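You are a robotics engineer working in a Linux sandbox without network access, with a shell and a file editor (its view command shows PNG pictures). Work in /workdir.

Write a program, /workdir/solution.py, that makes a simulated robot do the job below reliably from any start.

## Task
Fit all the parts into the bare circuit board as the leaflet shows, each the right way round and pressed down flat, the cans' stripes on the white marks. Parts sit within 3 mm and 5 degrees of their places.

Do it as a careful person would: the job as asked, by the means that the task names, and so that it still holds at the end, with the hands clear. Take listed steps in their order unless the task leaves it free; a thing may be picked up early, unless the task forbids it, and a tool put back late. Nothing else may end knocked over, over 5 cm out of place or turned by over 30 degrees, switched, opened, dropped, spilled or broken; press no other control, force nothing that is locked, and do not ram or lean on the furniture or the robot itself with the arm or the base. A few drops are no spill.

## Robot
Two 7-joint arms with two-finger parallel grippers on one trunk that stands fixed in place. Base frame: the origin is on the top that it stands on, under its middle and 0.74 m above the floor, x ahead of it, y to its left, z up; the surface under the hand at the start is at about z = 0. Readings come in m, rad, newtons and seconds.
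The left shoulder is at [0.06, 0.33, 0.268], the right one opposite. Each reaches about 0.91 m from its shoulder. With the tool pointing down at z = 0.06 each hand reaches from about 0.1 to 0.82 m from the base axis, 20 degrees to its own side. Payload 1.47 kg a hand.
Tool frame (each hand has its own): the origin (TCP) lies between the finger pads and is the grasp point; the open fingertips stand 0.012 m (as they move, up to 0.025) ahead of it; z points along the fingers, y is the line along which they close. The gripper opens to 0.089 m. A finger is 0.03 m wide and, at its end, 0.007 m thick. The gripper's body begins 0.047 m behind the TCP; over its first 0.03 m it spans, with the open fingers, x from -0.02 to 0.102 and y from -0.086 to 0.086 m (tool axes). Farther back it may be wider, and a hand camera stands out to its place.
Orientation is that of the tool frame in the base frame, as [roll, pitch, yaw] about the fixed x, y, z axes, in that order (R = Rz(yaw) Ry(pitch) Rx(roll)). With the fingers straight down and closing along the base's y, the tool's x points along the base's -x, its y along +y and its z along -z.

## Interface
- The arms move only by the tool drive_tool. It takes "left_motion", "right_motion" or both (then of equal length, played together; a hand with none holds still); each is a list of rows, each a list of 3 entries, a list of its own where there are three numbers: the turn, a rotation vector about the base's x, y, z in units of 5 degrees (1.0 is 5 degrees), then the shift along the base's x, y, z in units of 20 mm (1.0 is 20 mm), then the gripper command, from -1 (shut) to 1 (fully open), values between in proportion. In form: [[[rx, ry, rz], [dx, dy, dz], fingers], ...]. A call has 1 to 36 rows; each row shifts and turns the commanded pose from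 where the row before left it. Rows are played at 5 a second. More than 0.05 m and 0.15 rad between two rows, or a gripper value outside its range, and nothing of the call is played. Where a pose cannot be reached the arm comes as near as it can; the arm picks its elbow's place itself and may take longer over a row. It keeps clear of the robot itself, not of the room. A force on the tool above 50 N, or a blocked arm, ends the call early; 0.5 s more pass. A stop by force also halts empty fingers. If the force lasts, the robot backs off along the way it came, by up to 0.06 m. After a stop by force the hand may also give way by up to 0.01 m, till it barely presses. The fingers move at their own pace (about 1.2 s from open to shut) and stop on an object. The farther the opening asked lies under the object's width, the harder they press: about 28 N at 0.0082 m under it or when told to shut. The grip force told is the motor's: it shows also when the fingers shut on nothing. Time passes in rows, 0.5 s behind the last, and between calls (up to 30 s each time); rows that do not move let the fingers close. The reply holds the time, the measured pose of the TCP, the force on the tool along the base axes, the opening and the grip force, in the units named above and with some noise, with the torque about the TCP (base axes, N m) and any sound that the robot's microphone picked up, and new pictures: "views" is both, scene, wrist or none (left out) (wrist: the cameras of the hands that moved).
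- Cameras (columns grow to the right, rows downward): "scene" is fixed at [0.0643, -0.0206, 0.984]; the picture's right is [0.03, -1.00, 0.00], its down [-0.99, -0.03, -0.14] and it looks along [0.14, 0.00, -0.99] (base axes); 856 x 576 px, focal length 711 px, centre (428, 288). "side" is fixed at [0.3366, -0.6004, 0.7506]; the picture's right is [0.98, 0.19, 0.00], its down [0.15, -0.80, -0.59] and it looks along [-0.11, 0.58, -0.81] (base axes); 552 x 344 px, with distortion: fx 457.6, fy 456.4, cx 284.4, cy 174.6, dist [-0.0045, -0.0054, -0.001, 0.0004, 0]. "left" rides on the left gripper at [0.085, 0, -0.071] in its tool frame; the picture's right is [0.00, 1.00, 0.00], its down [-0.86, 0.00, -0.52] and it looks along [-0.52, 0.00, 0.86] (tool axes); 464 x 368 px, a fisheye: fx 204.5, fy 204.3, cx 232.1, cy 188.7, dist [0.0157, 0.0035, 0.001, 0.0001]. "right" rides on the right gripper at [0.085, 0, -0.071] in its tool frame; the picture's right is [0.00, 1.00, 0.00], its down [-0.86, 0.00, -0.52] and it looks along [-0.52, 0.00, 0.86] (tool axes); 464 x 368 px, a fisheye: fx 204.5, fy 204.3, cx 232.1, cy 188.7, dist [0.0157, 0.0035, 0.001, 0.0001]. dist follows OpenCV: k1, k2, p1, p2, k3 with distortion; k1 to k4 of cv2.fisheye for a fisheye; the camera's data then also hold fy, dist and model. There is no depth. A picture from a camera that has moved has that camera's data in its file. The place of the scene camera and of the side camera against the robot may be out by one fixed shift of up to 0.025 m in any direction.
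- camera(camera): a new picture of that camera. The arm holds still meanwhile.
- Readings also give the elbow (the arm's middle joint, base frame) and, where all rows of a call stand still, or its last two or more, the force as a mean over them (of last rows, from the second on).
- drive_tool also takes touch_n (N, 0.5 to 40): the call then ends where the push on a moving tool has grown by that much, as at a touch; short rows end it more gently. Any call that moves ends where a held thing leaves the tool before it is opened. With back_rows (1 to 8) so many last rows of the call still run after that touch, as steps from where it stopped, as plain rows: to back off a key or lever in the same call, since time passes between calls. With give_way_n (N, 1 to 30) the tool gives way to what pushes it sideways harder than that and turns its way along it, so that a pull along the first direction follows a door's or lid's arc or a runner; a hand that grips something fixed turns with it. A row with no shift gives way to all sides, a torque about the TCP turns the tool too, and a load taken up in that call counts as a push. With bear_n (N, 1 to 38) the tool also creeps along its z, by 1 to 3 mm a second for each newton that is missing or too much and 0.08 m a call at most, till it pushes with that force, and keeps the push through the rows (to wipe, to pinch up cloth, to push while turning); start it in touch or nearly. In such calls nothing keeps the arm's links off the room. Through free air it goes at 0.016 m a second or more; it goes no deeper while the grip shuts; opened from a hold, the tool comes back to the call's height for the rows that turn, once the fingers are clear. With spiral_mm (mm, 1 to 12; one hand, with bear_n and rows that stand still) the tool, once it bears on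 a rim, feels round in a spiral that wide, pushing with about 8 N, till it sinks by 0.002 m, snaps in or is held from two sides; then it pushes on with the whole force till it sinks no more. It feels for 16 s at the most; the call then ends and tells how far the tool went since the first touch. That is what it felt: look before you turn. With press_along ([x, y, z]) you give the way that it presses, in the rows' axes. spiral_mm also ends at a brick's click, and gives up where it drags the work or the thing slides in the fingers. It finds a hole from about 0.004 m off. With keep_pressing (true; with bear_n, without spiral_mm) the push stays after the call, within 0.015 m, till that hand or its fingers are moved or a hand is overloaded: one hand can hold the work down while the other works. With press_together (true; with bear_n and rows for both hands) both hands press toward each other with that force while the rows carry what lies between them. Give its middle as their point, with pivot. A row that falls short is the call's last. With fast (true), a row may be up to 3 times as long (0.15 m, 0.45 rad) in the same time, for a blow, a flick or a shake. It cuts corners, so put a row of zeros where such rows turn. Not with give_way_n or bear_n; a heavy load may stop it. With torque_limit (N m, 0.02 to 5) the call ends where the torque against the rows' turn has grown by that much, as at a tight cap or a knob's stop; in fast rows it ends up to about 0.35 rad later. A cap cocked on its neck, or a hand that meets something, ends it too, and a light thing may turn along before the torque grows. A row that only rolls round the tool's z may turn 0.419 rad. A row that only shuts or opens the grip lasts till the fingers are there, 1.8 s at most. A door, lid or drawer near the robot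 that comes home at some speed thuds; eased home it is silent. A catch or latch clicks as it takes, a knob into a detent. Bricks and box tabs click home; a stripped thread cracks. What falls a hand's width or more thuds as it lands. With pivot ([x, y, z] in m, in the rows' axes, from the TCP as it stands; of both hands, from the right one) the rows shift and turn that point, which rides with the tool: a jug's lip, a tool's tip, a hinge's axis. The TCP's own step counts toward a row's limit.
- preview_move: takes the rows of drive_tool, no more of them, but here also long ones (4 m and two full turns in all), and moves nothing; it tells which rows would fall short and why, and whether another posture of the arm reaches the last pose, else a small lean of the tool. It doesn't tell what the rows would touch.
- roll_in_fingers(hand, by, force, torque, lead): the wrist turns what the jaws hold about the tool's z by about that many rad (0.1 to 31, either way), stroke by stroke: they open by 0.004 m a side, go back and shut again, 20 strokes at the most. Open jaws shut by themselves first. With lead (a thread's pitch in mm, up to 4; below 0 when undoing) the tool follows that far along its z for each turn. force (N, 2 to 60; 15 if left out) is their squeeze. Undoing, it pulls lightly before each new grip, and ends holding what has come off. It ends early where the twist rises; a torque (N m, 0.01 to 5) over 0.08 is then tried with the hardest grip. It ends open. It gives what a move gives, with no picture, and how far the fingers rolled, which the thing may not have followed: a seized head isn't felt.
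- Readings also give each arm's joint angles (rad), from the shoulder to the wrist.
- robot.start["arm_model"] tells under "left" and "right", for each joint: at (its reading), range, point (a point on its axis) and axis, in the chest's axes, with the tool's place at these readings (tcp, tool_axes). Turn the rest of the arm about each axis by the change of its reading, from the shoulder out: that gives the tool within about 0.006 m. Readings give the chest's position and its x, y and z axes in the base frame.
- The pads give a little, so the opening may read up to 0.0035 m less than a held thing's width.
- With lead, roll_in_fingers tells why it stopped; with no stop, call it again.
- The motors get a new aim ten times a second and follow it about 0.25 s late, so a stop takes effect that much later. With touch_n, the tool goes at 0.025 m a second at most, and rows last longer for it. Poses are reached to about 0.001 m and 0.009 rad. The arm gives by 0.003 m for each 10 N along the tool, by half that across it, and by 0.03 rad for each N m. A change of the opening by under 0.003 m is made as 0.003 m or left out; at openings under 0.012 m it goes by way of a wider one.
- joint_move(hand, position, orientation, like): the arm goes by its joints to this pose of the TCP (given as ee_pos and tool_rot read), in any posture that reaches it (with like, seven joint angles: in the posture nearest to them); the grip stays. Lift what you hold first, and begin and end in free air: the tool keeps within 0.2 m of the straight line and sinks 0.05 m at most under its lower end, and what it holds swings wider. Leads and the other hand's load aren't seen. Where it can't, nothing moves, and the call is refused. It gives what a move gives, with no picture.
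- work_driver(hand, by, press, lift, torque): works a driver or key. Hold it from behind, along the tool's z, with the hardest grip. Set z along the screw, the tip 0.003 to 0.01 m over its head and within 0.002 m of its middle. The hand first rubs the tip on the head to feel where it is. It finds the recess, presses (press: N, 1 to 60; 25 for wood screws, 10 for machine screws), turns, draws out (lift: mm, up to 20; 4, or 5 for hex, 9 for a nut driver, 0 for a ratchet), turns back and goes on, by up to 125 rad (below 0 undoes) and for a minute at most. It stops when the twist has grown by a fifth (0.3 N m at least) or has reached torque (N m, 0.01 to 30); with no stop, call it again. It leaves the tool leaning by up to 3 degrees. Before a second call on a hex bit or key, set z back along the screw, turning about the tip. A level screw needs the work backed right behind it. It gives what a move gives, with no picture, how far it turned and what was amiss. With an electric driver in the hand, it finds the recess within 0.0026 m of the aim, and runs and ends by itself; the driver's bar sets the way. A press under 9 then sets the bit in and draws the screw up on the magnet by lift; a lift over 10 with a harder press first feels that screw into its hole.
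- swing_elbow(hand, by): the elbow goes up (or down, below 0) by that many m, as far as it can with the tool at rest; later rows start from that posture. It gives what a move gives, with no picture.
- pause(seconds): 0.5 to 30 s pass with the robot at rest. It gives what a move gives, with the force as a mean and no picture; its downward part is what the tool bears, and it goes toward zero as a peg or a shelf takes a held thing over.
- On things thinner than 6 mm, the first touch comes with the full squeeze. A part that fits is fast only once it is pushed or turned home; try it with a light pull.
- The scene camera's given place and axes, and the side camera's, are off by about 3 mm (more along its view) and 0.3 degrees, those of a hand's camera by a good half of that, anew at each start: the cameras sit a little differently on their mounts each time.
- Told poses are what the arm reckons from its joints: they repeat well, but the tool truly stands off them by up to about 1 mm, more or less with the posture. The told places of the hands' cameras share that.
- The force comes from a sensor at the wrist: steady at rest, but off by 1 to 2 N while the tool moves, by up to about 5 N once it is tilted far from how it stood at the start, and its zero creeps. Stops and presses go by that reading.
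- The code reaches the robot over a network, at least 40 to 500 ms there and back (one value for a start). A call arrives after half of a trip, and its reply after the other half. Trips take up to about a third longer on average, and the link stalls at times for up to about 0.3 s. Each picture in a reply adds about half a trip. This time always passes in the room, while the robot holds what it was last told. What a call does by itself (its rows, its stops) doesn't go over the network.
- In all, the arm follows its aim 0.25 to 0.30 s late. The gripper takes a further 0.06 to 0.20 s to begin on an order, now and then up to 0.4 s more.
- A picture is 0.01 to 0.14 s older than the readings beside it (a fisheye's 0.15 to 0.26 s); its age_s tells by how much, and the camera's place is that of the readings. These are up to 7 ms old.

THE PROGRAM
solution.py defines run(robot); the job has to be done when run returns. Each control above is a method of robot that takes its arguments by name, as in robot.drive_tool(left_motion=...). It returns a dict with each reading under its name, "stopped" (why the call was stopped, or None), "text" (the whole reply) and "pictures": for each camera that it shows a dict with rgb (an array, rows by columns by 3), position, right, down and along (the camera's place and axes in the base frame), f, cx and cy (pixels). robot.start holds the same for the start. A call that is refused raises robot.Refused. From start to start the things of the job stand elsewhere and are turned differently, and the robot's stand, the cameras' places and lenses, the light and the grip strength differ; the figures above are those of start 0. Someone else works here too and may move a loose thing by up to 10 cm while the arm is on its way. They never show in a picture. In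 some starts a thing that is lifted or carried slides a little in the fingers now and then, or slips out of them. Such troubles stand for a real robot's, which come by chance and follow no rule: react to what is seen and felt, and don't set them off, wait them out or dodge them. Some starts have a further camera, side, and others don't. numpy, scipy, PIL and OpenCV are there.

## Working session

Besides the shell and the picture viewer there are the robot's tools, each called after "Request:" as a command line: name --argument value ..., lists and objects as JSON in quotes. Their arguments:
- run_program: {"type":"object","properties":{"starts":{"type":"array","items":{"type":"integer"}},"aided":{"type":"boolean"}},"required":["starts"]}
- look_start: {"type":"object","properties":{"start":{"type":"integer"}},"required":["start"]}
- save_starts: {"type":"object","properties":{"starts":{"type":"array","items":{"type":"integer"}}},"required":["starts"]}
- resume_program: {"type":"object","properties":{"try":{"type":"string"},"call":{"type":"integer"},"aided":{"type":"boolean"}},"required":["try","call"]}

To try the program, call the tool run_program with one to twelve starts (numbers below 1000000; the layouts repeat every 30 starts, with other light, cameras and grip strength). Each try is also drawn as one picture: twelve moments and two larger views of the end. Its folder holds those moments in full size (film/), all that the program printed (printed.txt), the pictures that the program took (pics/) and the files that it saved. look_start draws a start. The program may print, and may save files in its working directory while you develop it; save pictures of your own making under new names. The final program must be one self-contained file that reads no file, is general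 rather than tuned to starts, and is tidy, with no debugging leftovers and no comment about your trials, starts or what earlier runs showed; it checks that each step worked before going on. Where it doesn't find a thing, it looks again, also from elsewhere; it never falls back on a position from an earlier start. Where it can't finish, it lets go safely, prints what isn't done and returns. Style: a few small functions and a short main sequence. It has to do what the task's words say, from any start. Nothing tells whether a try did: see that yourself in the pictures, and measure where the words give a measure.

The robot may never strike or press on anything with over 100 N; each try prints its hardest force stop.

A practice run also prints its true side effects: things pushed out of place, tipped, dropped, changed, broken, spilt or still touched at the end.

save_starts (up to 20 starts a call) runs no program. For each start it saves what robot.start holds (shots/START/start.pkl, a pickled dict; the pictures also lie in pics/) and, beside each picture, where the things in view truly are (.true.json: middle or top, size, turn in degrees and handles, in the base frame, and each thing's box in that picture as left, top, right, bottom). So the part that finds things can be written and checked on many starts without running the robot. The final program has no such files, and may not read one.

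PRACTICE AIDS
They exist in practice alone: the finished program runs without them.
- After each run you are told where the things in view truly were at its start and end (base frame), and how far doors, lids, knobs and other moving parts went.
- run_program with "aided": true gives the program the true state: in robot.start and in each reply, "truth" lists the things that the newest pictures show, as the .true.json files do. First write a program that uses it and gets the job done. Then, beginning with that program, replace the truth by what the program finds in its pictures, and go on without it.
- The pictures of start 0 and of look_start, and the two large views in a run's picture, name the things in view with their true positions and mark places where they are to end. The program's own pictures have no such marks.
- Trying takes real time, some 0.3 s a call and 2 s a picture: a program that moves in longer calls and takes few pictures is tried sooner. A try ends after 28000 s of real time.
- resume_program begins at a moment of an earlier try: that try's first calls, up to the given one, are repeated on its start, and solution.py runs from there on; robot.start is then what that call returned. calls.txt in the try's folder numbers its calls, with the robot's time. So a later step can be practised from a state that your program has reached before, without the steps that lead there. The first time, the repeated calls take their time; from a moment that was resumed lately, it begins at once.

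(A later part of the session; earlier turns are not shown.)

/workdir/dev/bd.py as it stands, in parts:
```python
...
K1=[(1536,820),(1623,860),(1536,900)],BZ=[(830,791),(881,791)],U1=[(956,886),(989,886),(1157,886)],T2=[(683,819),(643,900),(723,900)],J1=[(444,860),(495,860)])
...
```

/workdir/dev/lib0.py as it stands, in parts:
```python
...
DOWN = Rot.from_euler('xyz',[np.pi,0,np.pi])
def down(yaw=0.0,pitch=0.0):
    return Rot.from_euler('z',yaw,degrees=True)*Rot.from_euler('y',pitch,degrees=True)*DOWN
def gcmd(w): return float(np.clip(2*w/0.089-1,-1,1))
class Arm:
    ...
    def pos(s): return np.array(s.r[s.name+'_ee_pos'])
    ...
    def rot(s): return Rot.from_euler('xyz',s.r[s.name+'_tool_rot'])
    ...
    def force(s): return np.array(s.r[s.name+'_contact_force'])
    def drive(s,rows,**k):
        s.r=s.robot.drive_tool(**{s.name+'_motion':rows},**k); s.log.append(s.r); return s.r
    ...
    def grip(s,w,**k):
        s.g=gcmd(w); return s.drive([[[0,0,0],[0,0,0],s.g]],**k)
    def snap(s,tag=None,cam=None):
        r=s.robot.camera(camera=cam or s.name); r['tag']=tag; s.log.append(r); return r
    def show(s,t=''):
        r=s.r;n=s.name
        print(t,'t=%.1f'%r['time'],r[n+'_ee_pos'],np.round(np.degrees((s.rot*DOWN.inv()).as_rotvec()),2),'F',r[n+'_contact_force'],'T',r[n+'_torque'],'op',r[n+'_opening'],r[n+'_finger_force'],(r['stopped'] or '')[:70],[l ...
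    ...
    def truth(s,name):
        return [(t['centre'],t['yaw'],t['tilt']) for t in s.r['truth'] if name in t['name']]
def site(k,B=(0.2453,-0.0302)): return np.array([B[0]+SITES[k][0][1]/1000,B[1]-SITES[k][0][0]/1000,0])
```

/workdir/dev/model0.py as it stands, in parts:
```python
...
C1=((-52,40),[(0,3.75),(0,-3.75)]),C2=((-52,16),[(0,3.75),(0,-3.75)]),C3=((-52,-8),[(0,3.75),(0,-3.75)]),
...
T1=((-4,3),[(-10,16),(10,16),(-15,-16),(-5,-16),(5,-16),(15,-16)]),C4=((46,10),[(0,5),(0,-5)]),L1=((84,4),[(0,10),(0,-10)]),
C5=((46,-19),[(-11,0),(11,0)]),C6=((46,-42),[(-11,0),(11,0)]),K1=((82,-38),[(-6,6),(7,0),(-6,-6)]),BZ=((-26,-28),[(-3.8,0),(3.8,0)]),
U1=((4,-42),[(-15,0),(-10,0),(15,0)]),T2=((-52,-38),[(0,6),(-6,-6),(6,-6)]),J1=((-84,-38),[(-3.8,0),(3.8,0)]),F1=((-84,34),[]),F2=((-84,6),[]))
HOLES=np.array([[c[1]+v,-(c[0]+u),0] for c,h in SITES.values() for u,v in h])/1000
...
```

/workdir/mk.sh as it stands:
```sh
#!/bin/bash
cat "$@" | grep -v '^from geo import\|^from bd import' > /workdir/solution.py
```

```bash
cd /workdir
cat > dev/lib1.py <<'E'
class Arm1(Arm):
    def __init__(s,*a):
        super().__init__(*a);s.aim=s.pos;s.aimR=s.rot;s.side=1 if s.name=='left' else -1
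    def sync(s):
        s.aim=np.clip(s.aim,s.pos-0.0007,s.pos+0.0007)
        e=(s.aimR*s.rot.inv()).as_rotvec();s.aimR=Rot.from_rotvec(np.clip(e,-0.006,0.006))*s.rot
    def goto(s,p,R=None,step=0.04,still=0,**k):
        R=s.aimR if R is None else R
        rows=s.rows(np.array(p)-s.aim,(R*s.aimR.inv()).as_rotvec(),step)
        s.aim=np.array(p,float);s.aimR=R
        s.drive(rows+[[[0,0,0],[0,0,0],s.g]]*still,**k)
        if np.linalg.norm(s.pos-p)>0.003 and not k: s.show('SHORT %s'%p)
        s.sync()
    def yaw(s): 
        y=np.degrees((s.rot*DOWN.inv()).as_euler('zyx')[0]);return (y*s.side+100)%360*s.side-100*s.side
    def turn(s,y):
        y0=s.yaw()
        if abs(y-y0)>120: s.goto(s.aim,down((y+y0)/2))
        s.goto(s.aim,down(y))
def reach(w): return np.interp(w,[0,0.03,0.045,0.06,0.089],[0.025,0.025,0.0237,0.021,0.0125])
PLAN=[('relay','K1',19,3,16),('buzzer','BZ',12,2,10),('small tr','T2',19,4,18),('terminal','J1',16,4,17),('film','C5',26,5,20),('film','C6',26,5,20),
('fuse','F1',19,2,13),('fuse','F2',19,2,13),('black can','C1',16,10,26),('black can','C2',16,10,26),('black can','C3',16,10,26),('card','U1',40,21,28),
('heat sink','Q1',56,27,38),('heat sink','Q2',56,27,38),('brown can','C4',25,22,40),('inductor','L1',16,15,38),('large tr','T1',42,25,42)]
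E
cat > dev/e8.py <<'E'
def run(robot):
    log=[]
    np.set_printoptions(precision=4,suppress=True)
    L=Arm1(robot,'left',log);R=Arm1(robot,'right',log)
    T=[(t['name'],t['centre']) for t in robot.start['truth']]+[('large tr',[0.322,0.160,0])]
    Z=np.array([0,0,1.0])
    def park(A):
        A.goto([0.28,A.side*0.1,0.16]) if A.pos[2]<0.2 else None
        A.turn(0) if abs(A.yaw())>90 else None
        A.goto([0.33,A.side*0.25,0.30],down());A.goto([0.33,A.side*0.55,0.30],down(A.side*45))
    def enter(A):
        A.goto([0.33,A.side*0.25,0.28],down());A.goto([0.26,0,0.13],down())
    cur=None;park(L);park(R)
    try:
      for name,key,w,tip,h in PLAN:
        w/=1000;tip/=1000
        t=[t for t in T if name in t[0]][0];T.remove(t);p=np.array([*t[1][:2],0])
        def cost(A):
            d=np.hypot(p[0]-0.06,p[1]-A.side*0.33);return max(0,0.25-d)*3+max(0,d-0.62)+(0 if A is cur else 0.01)
        A=min((L,R),key=cost)
        if A is not cur:
            if cur: park(cur)
            enter(A);cur=A
        flip=min(np.hypot(p[0]-0.1-0.06,abs(p[1])-0.33),1)<0.1 and p[0]<0.25
        y=180*A.side if flip else 0
        print('=====',name,key,A.name,y,A.r[A.name+'_joint angles'])
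        if abs(A.yaw()-y)>5: A.goto([0.26,0,0.13]);A.turn(y)
        A.grip(w+0.012)
        A.goto(p+0.12*Z,down(y));A.snap((key,'high'));print(A.truth(name))
        z=0.014+tip+reach(w)
        A.goto(p+(z+0.01)*Z);A.goto(p+z*Z,touch_n=4);A.show('at');A.snap((key,'at'))
        A.grip(0);A.show('grip');off=A.pos-p
        A.goto(A.aim+0.012*Z,step=0.004);A.goto(p+0.125*Z);A.snap((key,'lifted'));print(A.truth(name))
        q=site(key,(0.245,-0.03))+off+(0.0055+(0.008 if key[0]=='F' else 0))*Z
        A.goto([q[0],q[1],0.125]);A.goto(q+0.012*Z,step=0.02);A.snap((key,'over'));A.show('over');print(A.truth(name))
        A.goto(q,touch_n=2,step=0.002);A.show('touch');print('  above seat %.4f'%(A.pos[2]-q[2]))
        A.drive(A.rows([0,0,0],n=5),bear_n=36,spiral_mm=3);A.show('spiral');print('  above seat %.4f'%(A.pos[2]-q[2]),A.truth(name))
        if 'snap' not in A.r['text']:
            A.drive(A.rows([0,0,0],n=10),bear_n=38);A.show('bear');print('  above seat %.4f'%(A.pos[2]-q[2]),A.truth(name))
        A.grip(w+0.004);A.show('open');A.aim=A.pos;A.aimR=A.rot
        A.goto(A.aim+0.03*Z,step=0.015);A.goto([q[0],q[1],0.125],down(y));A.snap((key,'end'));print(A.truth(name))
      park(cur)
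    finally:
      pickle.dump(log,open('log.pkl','wb'))
E
./mk.sh dev/geo.py dev/bd.py dev/model0.py dev/lib0.py dev/lib1.py dev/e8.py
```

```text
(no output)
```

Request:
run_program --starts '[0]' --aided true

```text
start 0: the program ran to its end; ended at 609 s after 377 calls; force stops 0; side effects: none; picture: runs/012_start0/film.png
truly, at the start (base frame, m): round buzzer middle [0.198, 0.163, 0.016], turned -90.0 degrees; blue relay middle [0.198, -0.223, 0.019], turned -90.0 degrees; green terminal connector middle [0.198, 0.287, 0.02], turned -90.0 degrees; small transformer middle [0.198, 0.225, 0.02], turned -90.0 degrees; red film capacitor middle [0.198, -0.285, 0.021], turned -90.0 degrees; red film capacitor middle [0.198, -0.347, 0.021], turned -90.0 degrees; orange blade fuse middle [0.26, 0.287, 0.017], turned -90.0 degrees; orange blade fuse middle [0.26, 0.225, 0.017], turned -90.0 degrees; black can capacitor middle [0.322, 0.287, 0.024], turned -90.0 degrees; black can capacitor middle [0.322, 0.225, 0.024], turned -90.0 degrees; black can capacitor middle [0.26, 0.163, 0.024], turned -90.0 degrees; green control card middle [0.259, -0.223, 0.025], turned -90.0 degrees; heat sink middle [0.323, -0.232, 0.03], turned -90.0 degrees; heat sink middle [0.323, -0.338, 0.03], turned -90.0 degrees; copper ring inductor middle [0.26, -0.291, 0.03], turned -90.0 degrees; brown can capacitor middle [0.26, -0.347, 0.031], turned -90.0 degrees
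truly, at the end (base frame, m): round buzzer middle [0.217, -0.004, 0.022], turned -90.0 degrees; blue relay middle [0.207, -0.112, 0.025], turned -90.0 degrees; green terminal connector middle [0.207, 0.054, 0.026], turned -90.0 degrees; small transformer middle [0.207, 0.021, 0.027], turned -90.0 degrees; red film capacitor middle [0.226, -0.076, 0.027], turned -90.0 degrees; red film capacitor middle [0.203, -0.076, 0.03], turned -90.0 degrees; orange blade fuse middle [0.279, 0.054, 0.031], turned -90.0 degrees; orange blade fuse middle [0.253, 0.054, 0.031], turned -90.0 degrees; black can capacitor middle [0.283, 0.023, 0.032], turned -90.0 degrees; black can capacitor middle [0.261, 0.022, 0.03], turned -90.0 degrees; black can capacitor middle [0.237, 0.022, 0.03], turned -90.0 degrees; green control card middle [0.202, -0.034, 0.031], turned -90.0 degrees; heat sink middle [0.36, -0.029, 0.008], turned -90.0 degrees; heat sink middle [0.289, -0.094, 0.036], turned -90.0 degrees; copper ring inductor middle [0.249, -0.114, 0.036], turned -90.0 degrees; brown can capacitor middle [0.255, -0.076, 0.037], turned -90.0 degrees
]
[([0.26, -0.291, 0.03], -90.0, 0)]
at t=544.6 [0.2599, -0.2906, 0.054] [-0.15  0.11 -0.21] F [0.0, -0.1, 0.3] T [0.04, -0.02, 0.02] op 0.0283 0.0  []
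grip t=546.2 [0.2599, -0.2905, 0.0541] [-0.15  0.11 -0.21] F [0.0, -0.1, 0.5] T [0.06, -0.01, 0.02] op 0.0147 27.3  []
[([0.26, -0.291, 0.101], -90.0, 1)]
over t=552.0 [0.2487, -0.1137, 0.0716] [-0.15  0.11 -0.21] F [-0.1, 0.1, -0.1] T [0.0, -0.05, 0.02] op 0.0145 28.2  []
[([0.249, -0.114, 0.048], -90.0, 1)]
touch t=553.8 [0.2485, -0.1135, 0.0658] [-0.15  0.11 -0.09] F [0.0, -0.3, -1.5] T [-0.02, -0.06, 0.03] op 0.0145 28.2 stopped in row 5 (left hand): the force on the tool changed by as much []
  above seat 0.0062
spiral t=565.2 [0.2481, -0.113, 0.0598] [-1.41 -0.92 -0.1 ] F [0.3, -1.0, 0.0] T [0.04, 0.02, 0.02] op 0.0147 28.0 stopped in row 5 (left hand): it sank and bears again, or is held from ['the left tool went since the first touch: [-0.0007, 0.0007, -0.0045]', 'heard: snap']
  above seat 0.0002 [([0.249, -0.114, 0.036], -90.0, 1)]
open t=566.2 [0.2481, -0.113, 0.0597] [-1.41 -0.92 -0.1 ] F [-0.1, 0.0, 0.3] T [0.02, -0.03, 0.02] op 0.0195 0.0  []
[([0.249, -0.114, 0.036], -90.0, 1)]
===== large tr T1 left 0 [0.906, 0.176, 0.271, 2.147, -0.068, 0.822, -1.925]
[]
at t=574.5 [0.3219, 0.1603, 0.0636] [-0.03 -0.23 -0.09] F [0.1, 0.3, 0.4] T [-0.04, 0.0, 0.02] op 0.0536 0.1  []
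grip t=576.7 [0.3219, 0.1603, 0.0637] [-0.09 -0.23 -0.09] F [-0.3, 0.1, 1.2] T [-0.02, 0.02, 0.02] op 0.042 27.5  []
[]
over t=583.8 [0.2477, -0.0258, 0.0809] [-0.09 -0.23 -0.09] F [0.0, 0.3, -1.1] T [-0.03, -0.01, 0.02] op 0.042 28.0  []
[]
touch t=585.4 [0.2479, -0.0259, 0.0771] [-0.09 -0.23 -0.09] F [-0.2, -0.6, -0.8] T [-0.1, -0.04, 0.03] op 0.042 27.8 stopped in row 4 (left hand): the force on the tool changed by as much []
  above seat 0.0079
spiral t=596.3 [0.2527, -0.0252, 0.0705] [-0.73  2.4   0.62] F [-0.3, -0.9, -0.5] T [-0.15, -0.1, -0.01] op 0.042 27.2 stopped in row 5 (left hand): it sank and bears again, or is held from ['the left tool went since the first touch: [0.0047, 0.0006, -0.0045]']
  above seat 0.0013 []
bear t=598.9 [0.2536, -0.0259, 0.0624] [-0.1   2.18  0.49] F [-4.5, 13.6, 33.0] T [0.5, 0.16, -0.24] op 0.042 27.6  []
  above seat -0.0068 []
open t=600.4 [0.2536, -0.0258, 0.0623] [-0.1   2.29  0.49] F [-0.3, 0.0, 0.3] T [0.01, -0.07, 0.02] op 0.0464 0.1  []
SHORT [ 0.2536 -0.0258  0.0923] t=601.5 [0.2514, -0.0254, 0.078] [-0.68  2.17  1.02] F [-0.1, 0.2, 0.2] T [-0.02, -0.03, 0.02] op 0.0464 0.0  []
[]
```

```bash
cd /workdir; D=$(ls -d runs/* | tail -1); grep -v '^\[(\|^\[\]\|^at \|^over\|^open' $D/printed.txt | sed 's/stopped in row.*much//; s/ T \[[^]]*\]//' | cut -c1-330 | head -120
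```

```text
===== relay K1 left 0 [0.885, -0.133, 0.143, 2.492, 0.026, 0.78, -2.135]
grip t=21.7 [0.1983, -0.2228, 0.0414] [-0.21 -0.    0.09] F [-0.6, 0.0, 0.6] op 0.0189 28.3  []
touch t=28.8 [0.2073, -0.1118, 0.0542] [-0.21 -0.    0.02] F [-0.3, -0.1, 0.0] op 0.0189 27.9  []
  above seat 0.0073
spiral t=37.9 [0.2059, -0.1116, 0.0497] [-1.01 -2.29  0.07] F [0.1, -0.8, -0.9] op 0.0189 28.0 stopped in row 5 (left hand): it sank and bears again, or is held from ['the left tool went since the first touch: [-0.0013, 0.0006, -0.003]']
  above seat 0.0028 [([0.207, -0.112, 0.027], -90.0, 2)]
bear t=40.6 [0.2064, -0.112, 0.0466] [-0.49 -2.52  0.08] F [-6.2, 19.1, 38.8] op 0.0189 28.4  ['heard: snap']
  above seat -0.0003 [([0.207, -0.112, 0.025], -90.0, 0)]
SHORT [ 0.2064 -0.1111  0.0763] t=43.3 [0.2067, -0.112, 0.0604] [-1.   -2.52  0.3 ] F [-0.3, 0.4, 0.4] op 0.0229 0.0  []
===== buzzer BZ right 0 [0.918, -0.131, 0.105, 2.492, 0.021, 0.778, -2.135]
grip t=64.2 [0.1985, 0.163, 0.0411] [0.09 0.   0.02] F [-0.1, -0.1, 0.5] op 0.012 27.9  []
touch t=71.9 [0.2174, -0.0039, 0.0531] [0.09 0.   0.02] F [-0.3, -0.3, 0.9] op 0.012 27.8 stopped in row 6 (right hand): the force on the tool changed by as muc []
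  above seat 0.0065
spiral t=76.0 [0.2177, -0.0037, 0.0452] [-0.03  0.   -0.09] F [-0.3, 0.0, 0.4] op 0.012 27.7 stopped in row 5 (right hand): it sank and bears again, or is held fro ['the right tool went since the first touch: [0.0001, -0.0001, -0.0064]', 'heard: snap']
  above seat -0.0014 [([0.217, -0.004, 0.022], -90.0, 0)]
===== small tr T2 right 0 [0.88, -0.206, 0.244, 2.58, 0.07, 0.763, -2.072]
grip t=86.8 [0.1981, 0.2255, 0.0427] [-0.09  0.   -0.09] F [-0.2, 0.1, 0.3] op 0.0189 27.6  []
touch t=94.7 [0.2073, 0.0222, 0.0554] [-0.09  0.   -0.09] F [-0.3, -0.5, -0.1] op 0.0189 27.7 stopped in row 5 (right hand): the force on the tool changed by as muc []
  above seat 0.0072
spiral t=98.2 [0.2074, 0.0222, 0.0483] [-0.09  0.11 -0.03] F [-0.1, -0.2, 0.3] op 0.0189 28.0 stopped in row 5 (right hand): it sank and bears again, or is held fro ['the right tool went since the first touch: [0.0001, -0.0001, -0.0033]', 'heard: snap']
  above seat 0.0001 [([0.207, 0.022, 0.026], -90.0, 0)]
===== terminal J1 right -180 [0.822, -0.143, 0.353, 2.508, 0.073, 0.77, -2.021]
grip t=116.0 [0.1977, 0.2876, 0.0424] [ -0.18  -0.14 179.89] F [-0.2, 0.0, 0.4] op 0.016 28.5  []
touch t=123.7 [0.2069, 0.0553, 0.0558] [ -0.18  -0.14 179.89] F [-0.2, 0.1, 0.0] op 0.016 27.6 stopped in row 5 (right hand): the force on the tool changed by as muc []
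  above seat 0.0079
spiral t=129.2 [0.207, 0.0542, 0.0483] [   1.26    0.05 -179.88] F [0.2, 0.1, 0.5] op 0.016 27.8 stopped in row 5 (right hand): it sank and bears again, or is held fro ['the right tool went since the first touch: [0.0009, -0.0019, -0.006]', 'heard: snap']
  above seat 0.0004 [([0.207, 0.054, 0.026], -90.0, 1)]
===== film C5 left 180 [0.853, -0.129, 0.169, 2.489, 0.038, 0.787, -2.147]
grip t=165.5 [0.1974, -0.2845, 0.0438] [ -0.36   0.05 180.  ] F [-0.1, 0.7, 0.1] op 0.026 27.7  []
touch t=173.8 [0.2254, -0.0762, 0.0568] [ -0.36   0.05 180.  ] F [0.0, 0.1, 0.3] op 0.026 28.0  []
  above seat 0.0075
spiral t=179.6 [0.2255, -0.0764, 0.0494] [   0.27    0.59 -179.88] F [-0.3, 0.2, 1.1] op 0.026 27.8 stopped in row 5 (left hand): it sank and bears again, or is held from ['the left tool went since the first touch: [0.0, 0.0004, -0.0064]', 'heard: snap']
  above seat 0.0001 [([0.226, -0.076, 0.027], -90.0, 0), ([0.198, -0.347, 0.021], -90.0, 0)]
===== film C6 left 180 [0.672, 0.047, 0.515, 2.314, -0.037, 0.784, 1.215]
grip t=192.2 [0.1973, -0.3463, 0.0441] [   0.27    0.04 -179.94] F [-0.2, -0.3, 0.7] op 0.026 28.4  []
touch t=200.1 [0.2023, -0.0753, 0.0572] [   0.36   -0.04 -179.89] F [0.4, 0.0, -0.2] op 0.026 27.6  []
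  above seat 0.0076
spiral t=215.5 [0.2022, -0.0763, 0.0529] [   0.72    0.32 -179.88] F [0.1, 0.0, 0.3] op 0.026 27.8 stopped in row 5 (left hand): it sank and bears again, or is held from ['the left tool went since the first touch: [-0.0002, -0.0003, -0.0026]']
  above seat 0.0033 [([0.226, -0.076, 0.027], -90.0, 0), ([0.203, -0.076, 0.03], -90.0, 1)]
bear t=218.1 [0.2022, -0.0763, 0.0526] [   0.9    -0.32 -179.88] F [-6.5, 19.3, 35.4] op 0.026 28.1  []
  above seat 0.0030 [([0.226, -0.076, 0.027], -90.0, 0), ([0.203, -0.076, 0.03], -90.0, 0)]
SHORT [ 0.2022 -0.0762  0.0826] t=221.6 [0.2022, -0.076, 0.0687] [   0.9     0.32 -180.  ] F [-0.5, 0.4, -0.2] op 0.03 0.1  []
===== fuse F1 right 0 [1.162, -0.136, -0.136, 2.494, -0.031, 0.78, -2.091]
grip t=249.8 [0.2602, 0.287, 0.0411] [-0.03 -0.23 -0.09] F [0.0, -0.2, 0.1] op 0.0189 27.8  []
touch t=257.2 [0.2795, 0.0541, 0.0624] [-0.03 -0.23 -0.09] F [0.7, 0.4, 0.1] op 0.0189 28.3 stopped in row 4 (right hand): the force on the tool changed by as muc []
  above seat 0.0078
spiral t=267.2 [0.2798, 0.0534, 0.0524] [ 1.18  0.4  -0.27] F [0.7, 1.0, -1.3] op 0.0195 27.6 stopped in row 5 (right hand): it sank and bears again, or is held fro ['the right tool went since the first touch: [0.0005, -0.0013, -0.0083]', 'heard: snap']
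  above seat -0.0022 [([0.279, 0.054, 0.031], -90.0, 1), ([0.26, 0.225, 0.017], -90.0, 0)]
===== fuse F2 right 0 [1.089, 0.047, -0.037, 2.307, 0.0, 0.778, -2.086]
grip t=277.8 [0.2599, 0.2247, 0.0412] [ 0.09 -0.11 -0.09] F [0.3, 0.1, 0.6] op 0.0189 28.2  []
touch t=285.2 [0.2523, 0.0543, 0.0615] [ 0.21 -0.23 -0.09] F [2.4, 1.3, -0.1] op 0.0189 28.4 stopped in row 5 (right hand): the force on the tool changed by as muc []
  above seat 0.0068
spiral t=302.5 [0.2518, 0.0541, 0.0587] [ 0.72 -0.81 -0.77] F [5.4, 1.5, 9.2] op 0.0189 28.2  ['the right tool went since the first touch: [-0.0001, -0.0004, -0.0016]']
  above seat 0.0040 [([0.279, 0.054, 0.031], -90.0, 1), ([0.252, 0.054, 0.035], -91.0, 5)]
bear t=305.2 [0.252, 0.0541, 0.0528] [ 0.21 -0.92 -0.09] F [-1.2, -12.2, 38.4] op 0.0195 28.0  ['heard: snap']
  above seat -0.0019 [([0.279, 0.054, 0.031], -90.0, 1), ([0.253, 0.054, 0.031], -90.0, 4)]
SHORT [0.2519 0.054  0.0827] t=308.5 [0.2479, 0.0516, 0.0647] [ 0.21 -0.4   0.49] F [-0.2, 0.5, 0.0] op 0.0231 0.1  []
===== black can C1 left 0 [1.239, -0.136, -0.213, 2.494, -0.04, 0.78, -2.08]
grip t=329.6 [0.322, 0.2872, 0.0483] [-0.09 -0.    0.21] F [-0.4, 0.2, 0.0] op 0.016 27.3  []
touch t=337.9 [0.2851, 0.0224, 0.0609] [-0.21 -0.    0.21] F [0.0, -0.6, -0.4] op 0.016 28.7  []
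  above seat 0.0071
spiral t=341.5 [0.2854, 0.0219, 0.0542] [ 0.26 -0.11  0.32] F [-0.4, 0.2, 1.1] op 0.016 27.9 stopped in row 5 (left hand): it sank and bears again, or is held from ['the left tool went since the first touch: [-0.0001, -0.0002, -0.0033]', 'heard: snap']
  above seat 0.0004 [([0.285, 0.022, 0.03], -90.0, 0), ([0.322, 0.225, 0.024], -90.0, 0), ([0.26, 0.163, 0.024], -90.0, 0)]
===== black can C2 left 0 [1.178, -0.14, -0.237, 2.513, -0.052, 0.764, -2.162]
grip t=352.8 [0.322, 0.2248, 0.0492] [ 0.02  0.17 -0.09] F [-0.2, 0.3, 0.2] op 0.016 28.1  []
touch t=361.9 [0.2607, 0.0219, 0.0618] [ 0.09  0.17 -0.09] F [-0.3, 0.9, -0.1] op 0.016 28.3  []
  above seat 0.0071
spiral t=366.1 [0.2614, 0.0222, 0.0551] [-0.09  0.23 -0.09] F [-0.2, 1.4, 0.6] op 0.016 28.0 stopped in row 5 (left hand): it sank and bears again, or is held from ['the left tool went since the first touch: [0.0003, 0.0005, -0.0038]', 'heard: snap']
  above seat 0.0004 [([0.285, 0.022, 0.03], -90.0, 0), ([0.261, 0.022, 0.03], -90.0, 0), ([0.26, 0.163, 0.024], -90.0, 0)]
===== black can C3 left 0 [1.162, -0.183, -0.173, 2.56, -0.038, 0.761, -2.124]
grip t=377.6 [0.2602, 0.1635, 0.0484] [ 0.02 -0.   -0.09] F [-0.2, 0.4, 0.4] op 0.016 27.6  []
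touch t=384.6 [0.2372, 0.022, 0.0615] [ 0.02 -0.   -0.09] F [-0.2, -0.2, -0.4] op 0.016 28.3  []
  above seat 0.0076
spiral t=393.2 [0.2372, 0.022, 0.0543] [ 0.09 -0.4  -0.09] F [0.3, -0.5, 1.2] op 0.016 27.9 stopped in row 5 (left hand): it sank and bears again, or is held from ['the left tool went since the first touch: [-0.0004, -0.0001, -0.0045]', 'heard: snap']
  above seat 0.0004 [([0.285, 0.022, 0.03], -90.0, 0), ([0.261, 0.022, 0.03], -90.0, 0), ([0.237, 0.022, 0.03], -90.0, 0)]
===== card U1 left 0 [1.136, -0.229, -0.089, 2.604, -0.028, 0.764, -2.073]
grip t=404.7 [0.2584, -0.2231, 0.0591] [-0.09 -0.    0.03] F [-0.1, 0.7, 0.0] op 0.0399 27.4  []
touch t=412.2 [0.2027, -0.0346, 0.0711] [-0.09 -0.    0.03] F [-0.1, -0.1, 0.7] op 0.0399 28.1  []
  above seat 0.0065
spiral t=418.7 [0.2013, -0.0336, 0.0647] [ 0.38 -0.69  0.09] F [0.0, 0.3, 0.7] op 0.0399 27.5 stopped in row 5 (left hand): it sank and bears again, or is held from ['the left tool went since the first touch: [-0.0012, 0.001, -0.0063]', 'heard: snap']
  above seat 0.0001 [([0.202, -0.034, 0.031], -90.0, 0)]
===== heat sink Q1 left 0 [1.171, -0.112, 0.03, 2.485, 0.0, 0.761, -1.941]
grip t=429.8 [0.323, -0.2326, 0.0632] [-0.03 -0.11  0.21] F [-0.3, 0.1, 0.3] op 0.0561 27.1  []
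touch t=436.7 [0.2885, -0.0261, 0.0805] [ 0.09 -0.11  0.09] F [0.0, 1.2, 0.8] op 0.0561 27.5  []
  above seat 0.0118
spiral t=454.0 [0.2917, -0.0259, 0.0781] [ 0.61  0.11 -1.41] F [0.1, -1.2, 6.7] op 0.0561 27.6  ['the left tool went since the first touch: [0.003, 0.0004, -0.0021]']
  above seat 0.0094 [([0.29, -0.026, 0.041], -91.0, 4), ([0.323, -0.338, 0.03], -90.0, 0)]
bear t=456.6 [0.2954, -0.0266, 0.0508] [ 0.37 -0.52 -2.27] F [3.2, 3.8, 23.9] op 0.0565 28.4  []
  above seat -0.0179 [([0.294, -0.027, 0.039], -90.0, 16), ([0.323, -0.338, 0.03], -90.0, 0)]
SHORT [ 0.2955 -0.0273  0.0813] t=459.2 [0.2891, -0.0218, 0.0656] [ 1.3   0.25 -2.9 ] F [0.2, -0.2, -0.2] op 0.0605 0.5  []
===== heat sink Q2 right 0 [0.979, -0.127, 0.049, 2.487, 0.01, 0.785, -2.126]
grip t=479.3 [0.3225, -0.3381, 0.0625] [0.02 0.29 0.21] F [0.1, 0.0, 0.3] op 0.0561 26.7  []
touch t=488.3 [0.2889, -0.0938, 0.0759] [0.02 0.29 0.09] F [0.0, 0.1, 0.0] op 0.0561 27.5 stopped in row 4 (right hand): the force on the tool changed by as muc []
  above seat 0.0079
spiral t=501.3 [0.2902, -0.0941, 0.0422] [0.02 0.11 0.09] F [0.6, 0.5, 0.1] op 0.0561 27.4 stopped in row 5 (right hand): it sank and bears again, or is held fro ['the right tool went since the first touch: [0.0012, -0.0001, -0.0318]', 'heard: snap']
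  above seat -0.0258 [([0.36, -0.029, 0.008], -90.0, 90), ([0.289, -0.094, 0.036], -90.0, 0)]
===== brown can C4 left 0 [0.96, -0.133, 0.068, 2.492, 0.01, 0.784, -2.126]
grip t=524.8 [0.2594, -0.3476, 0.0616] [ 0.09 -0.   -0.21] F [0.3, 0.1, 0.6] op 0.0248 27.7  []
touch t=532.5 [0.2543, -0.0766, 0.0741] [ 0.21  0.11 -0.21] F [-0.2, 0.4, 0.0] op 0.0248 27.9  []
  above seat 0.0070
spiral t=536.3 [0.2546, -0.076, 0.0677] [ 0.09 -0.11 -0.21] F [-0.1, 0.9, 0.1] op 0.0248 27.8 stopped in row 5 (left hand): it sank and bears again, or is held from ['the left tool went since the first touch: [-0.0001, 0.001, -0.0049]', 'heard: snap']
  above seat 0.0006 [([0.255, -0.076, 0.037], -90.0, 0)]
===== inductor L1 left 0 [0.925, 0.08, 0.202, 2.265, -0.026, 0.799, -2.002]
grip t=546.2 [0.2599, -0.2905, 0.0541] [-0.15  0.11 -0.21] F [0.0, -0.1, 0.5] op 0.0147 27.3  []
touch t=553.8 [0.2485, -0.1135, 0.0658] [-0.15  0.11 -0.09] F [0.0, -0.3, -1.5] op 0.0145 28.2  []
  above seat 0.0062
spiral t=565.2 [0.2481, -0.113, 0.0598] [-1.41 -0.92 -0.1 ] F [0.3, -1.0, 0.0] op 0.0147 28.0 stopped in row 5 (left hand): it sank and bears again, or is held from ['the left tool went since the first touch: [-0.0007, 0.0007, -0.0045]', 'heard: snap']
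  above seat 0.0002 [([0.249, -0.114, 0.036], -90.0, 1)]
===== large tr T1 left 0 [0.906, 0.176, 0.271, 2.147, -0.068, 0.822, -1.925]
grip t=576.7 [0.3219, 0.1603, 0.0637] [-0.09 -0.23 -0.09] F [-0.3, 0.1, 1.2] op 0.042 27.5  []
touch t=585.4 [0.2479, -0.0259, 0.0771] [-0.09 -0.23 -0.09] F [-0.2, -0.6, -0.8] op 0.042 27.8  []
  above seat 0.0079
spiral t=596.3 [0.2527, -0.0252, 0.0705] [-0.73  2.4   0.62] F [-0.3, -0.9, -0.5] op 0.042 27.2 stopped in row 5 (left hand): it sank and bears again, or is held from ['the left tool went since the first touch: [0.0047, 0.0006, -0.0045]']
  above seat 0.0013 []
bear t=598.9 [0.2536, -0.0259, 0.0624] [-0.1   2.18  0.49] F [-4.5, 13.6, 33.0] op 0.042 27.6  []
  above seat -0.0068 []
SHORT [ 0.2536 -0.0258  0.0923] t=601.5 [0.2514, -0.0254, 0.078] [-0.68  2.17  1.02] F [-0.1, 0.2, 0.2] op 0.0464 0.0  []
```

```bash
cd /workdir
sed -n '/== heat sink Q1/,/== brown/p' runs/012_start0/printed.txt | cut -c1-200 | head -16; python3 - <<'E'
import pickle,cv2,numpy as np
log=pickle.load(open('runs/012_start0/log.pkl','rb'))
P={r['tag']:list(r['pictures'].values())[0]['rgb'][:,:,::-1] for r in log if r.get('tag')}
I=[cv2.resize(P[k][90:310,112:352],None,fx=2,fy=2,interpolation=cv2.INTER_CUBIC) for k in [('Q1','at'),('Q1','over'),('Q1','end'),('T1','at'),('T1','over'),('T1','end')]]
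cv2.imwrite('v/o.png',np.vstack([np.hstack(I[:3]),np.hstack(I[3:])]))
last=None
for r in log:
    for t in r.get('truth',[]):
        if 'black' in t['name'] and t['centre'][0]>0.275 and t['centre'][1]<0.1 and (t['centre'],t['tilt'])!=last: last=(t['centre'],t['tilt']);print(r.get('time'),last)
E
```

```text
===== heat sink Q1 left 0 [1.171, -0.112, 0.03, 2.485, 0.0, 0.761, -1.941]
[([0.323, -0.232, 0.03], -90.0, 0), ([0.323, -0.338, 0.03], -90.0, 0)]
at t=427.6 [0.3229, -0.2326, 0.0627] [-0.03 -0.11  0.21] F [-0.2, 0.3, 0.3] T [-0.04, -0.04, 0.02] op 0.068 0.0  []
grip t=429.8 [0.323, -0.2326, 0.0632] [-0.03 -0.11  0.21] F [-0.3, 0.1, 0.3] T [-0.03, -0.07, 0.02] op 0.0561 27.1  []
[([0.323, -0.232, 0.092], -90.0, 0), ([0.323, -0.338, 0.03], -90.0, 0)]
over t=435.4 [0.2886, -0.0263, 0.0808] [ 0.21 -0.11  0.09] F [-0.2, 2.5, 1.6] T [0.11, -0.06, -0.04] op 0.0561 28.1  []
[([0.289, -0.026, 0.043], -90.0, 0), ([0.323, -0.338, 0.03], -90.0, 0)]
touch t=436.7 [0.2885, -0.0261, 0.0805] [ 0.09 -0.11  0.09] F [0.0, 1.2, 0.8] T [0.09, -0.05, -0.03] op 0.0561 27.5 stopped in row 2 (left hand): the force on the tool changed by as much []
  above seat 0.0118
spiral t=454.0 [0.2917, -0.0259, 0.0781] [ 0.61  0.11 -1.41] F [0.1, -1.2, 6.7] T [-0.06, -0.04, 0.83] op 0.0561 27.6  ['the left tool went since the first touch: [0.003, 0.0004, -0.0021]']
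  above seat 0.0094 [([0.29, -0.026, 0.041], -91.0, 4), ([0.323, -0.338, 0.03], -90.0, 0)]
bear t=456.6 [0.2954, -0.0266, 0.0508] [ 0.37 -0.52 -2.27] F [3.2, 3.8, 23.9] T [0.19, -0.1, 0.24] op 0.0565 28.4  []
  above seat -0.0179 [([0.294, -0.027, 0.039], -90.0, 16), ([0.323, -0.338, 0.03], -90.0, 0)]
open t=458.1 [0.2955, -0.0273, 0.0513] [ 0.36 -0.81 -2.38] F [1.0, -1.3, 1.1] T [-0.05, 0.02, 0.0] op 0.0601 0.1  []
SHORT [ 0.2955 -0.0273  0.0813] t=459.2 [0.2891, -0.0218, 0.0656] [ 1.3   0.25 -2.9 ] F [0.2, -0.2, -0.2] T [0.02, 0.01, 0.02] op 0.0605 0.5  []
[([0.36, -0.029, 0.008], -90.0, 90), ([0.323, -0.338, 0.03], -90.0, 0)]
335.0 ([0.285, 0.023, 0.1], 0)
336.2 ([0.285, 0.023, 0.041], 0)
337.9 ([0.285, 0.022, 0.037], 0)
341.5 ([0.285, 0.022, 0.03], 0)
458.1 ([0.285, 0.022, 0.03], 2)
459.2 ([0.283, 0.024, 0.032], 11)
460.4 ([0.283, 0.023, 0.032], 10)
```

View /workdir/v/o.png

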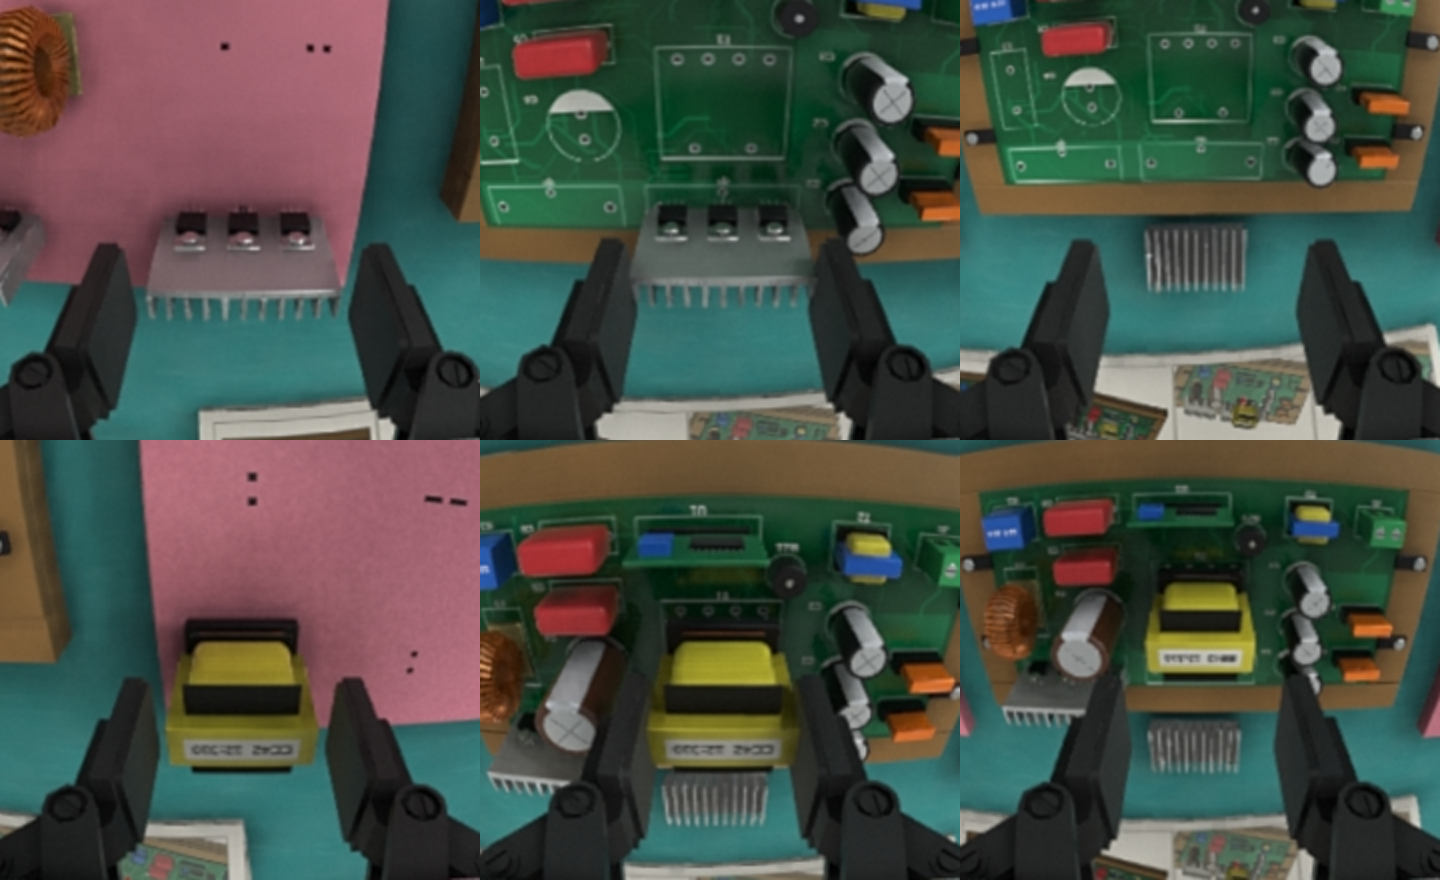

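```bash
cd /workdir; sed -i 's/F2=((-84,6)/F2=((-84,8)/' dev/model0.py; cat > dev/e9.py <<'E'
def run(robot):
    log=[]
    np.set_printoptions(precision=1,suppress=True)
    L=Arm1(robot,'left',log);R=Arm1(robot,'right',log)
    T=[(t['name'],t['centre']) for t in robot.start['truth']]+[('large tr',[0.322,0.160,0])]
    Z=np.array([0,0,1.0])
    def park(A):
        A.goto([0.28,A.side*0.1,0.16]) if A.pos[2]<0.2 else None
        A.turn(0) if abs(A.yaw())>90 else None
        A.goto([0.33,A.side*0.25,0.30],down());A.goto([0.33,A.side*0.55,0.30],down(A.side*45))
    def enter(A):
        A.goto([0.33,A.side*0.25,0.28],down());A.goto([0.26,0,0.13],down())
    def near(A,name,p):
        c=[t for t in A.r['truth'] if name in t['name']]
        return min(c,key=lambda t:np.linalg.norm(np.array(t['centre'])-p)) if c else None
    def rel(A,name,tag):
        t=near(A,name,A.pos-0.03*Z);A.r['stage']=tag
        ex=[l[:90] for l in A.r['text'].split('\n') if l.startswith('heard')]
        print('  ',tag,'t%.0f'%A.r['time'],t and ((np.array(t['centre'])-A.pos)*1000,t['yaw'],t['tilt']),'op %.1f'%(1000*A.r[A.name+'_opening']),'F',A.force,(A.r['stopped'] or '')[:150] if 'as much' not in (A.r['stopped'] or '') else 'touch',ex)
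        return t
    def push(A,d,n,step=0.0015):
        A.goto(A.aim-d*Z,touch_n=n,step=step)
        A.aim[2]=A.pos[2]-A.force[2]*0.00045
    cur=None;park(L);park(R)
    try:
      for name,key,w,tip,h in PLAN:
        w/=1000;tip/=1000
        if key[0]=='Q':tip=0.022
        if key=='T1':tip=0.018
        t=[t for t in T if name in t[0]][0];T.remove(t);p=np.array([*t[1][:2],0])
        def cost(A):
            d=np.hypot(p[0]-0.06,p[1]-A.side*0.33);return max(0,0.25-d)*3+max(0,d-0.62)+(0 if A is cur else 0.01)
        A=min((L,R),key=cost)
        if A is not cur:
            if cur: park(cur)
            enter(A);cur=A
        flip=min(np.hypot(p[0]-0.1-0.06,abs(p[1])-0.33),1)<0.1 and p[0]<0.25
        y=180*A.side if flip else 0
        print('=====',name,key,A.name,y)
        if abs(A.yaw()-y)>5: A.goto([0.26,0,0.13]);A.turn(y)
        A.g=gcmd(w+0.012)
        A.goto(p+0.11*Z,down(y));A.snap((key,'high'))
        t=near(A,name,p)
        if t and (np.linalg.norm(np.array(t['centre'][:2])-p[:2])>0.002 or t['tilt']>2): print('MOVED',t);continue
        z=0.014+tip+reach(w)
        A.goto(p+z*Z,step=0.02)
        A.grip(0);rel(A,name,'grip');off=A.pos-p
        A.goto(A.aim+0.012*Z,step=0.006);rel(A,name,'out');A.goto(p+0.125*Z);rel(A,name,'lifted')
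        q=site(key,(0.245,-0.03))+off+(0.0058+(0.006 if key[0]=='F' else 0))*Z
        A.goto([q[0],q[1],0.125]);rel(A,name,'across');A.goto(q+0.018*Z,step=0.02);A.snap((key,'over'));t=rel(A,name,'over')
        if A.r[A.name+'_opening']<w-0.004:
            print('LOST',t);A.goto([q[0],q[1],0.125]);A.snap((key,'lost'));continue
        push(A,0.018,4,0.002);z1=A.pos[2];rel(A,name,'touch %.1f'%(1000*(z1-q[2])))
        push(A,0.02,18);rel(A,name,'push %.1f'%(1000*(A.pos[2]-q[2])));snap='snap' in A.r['text']
        if not snap and z1-A.pos[2]<0.0012: print('NOT IN')
        A.grip(w+0.004);A.aim=A.pos
        top=0.0198+h/1000+(0.006 if key[0]=='F' else 0)
        A.goto([q[0],q[1],top+0.025+0.012],down(y),step=0.015)
        A.grip(0);push(A,0.035,40);rel(A,name,'top %.1f'%(1000*(A.pos[2]-0.025-top)));snap|='snap' in A.r['text']
        A.aim=A.pos;A.goto([q[0],q[1],0.125],down(y));t=near(A,name,q);print('  END',snap,t and (t['centre'],t['yaw'],t['tilt']))
      park(cur)
    finally:
      pickle.dump(log,open('log.pkl','wb'))
E
./mk.sh dev/geo.py dev/bd.py dev/model0.py dev/lib0.py dev/lib1.py dev/e9.py
```

```text
(no output)
```

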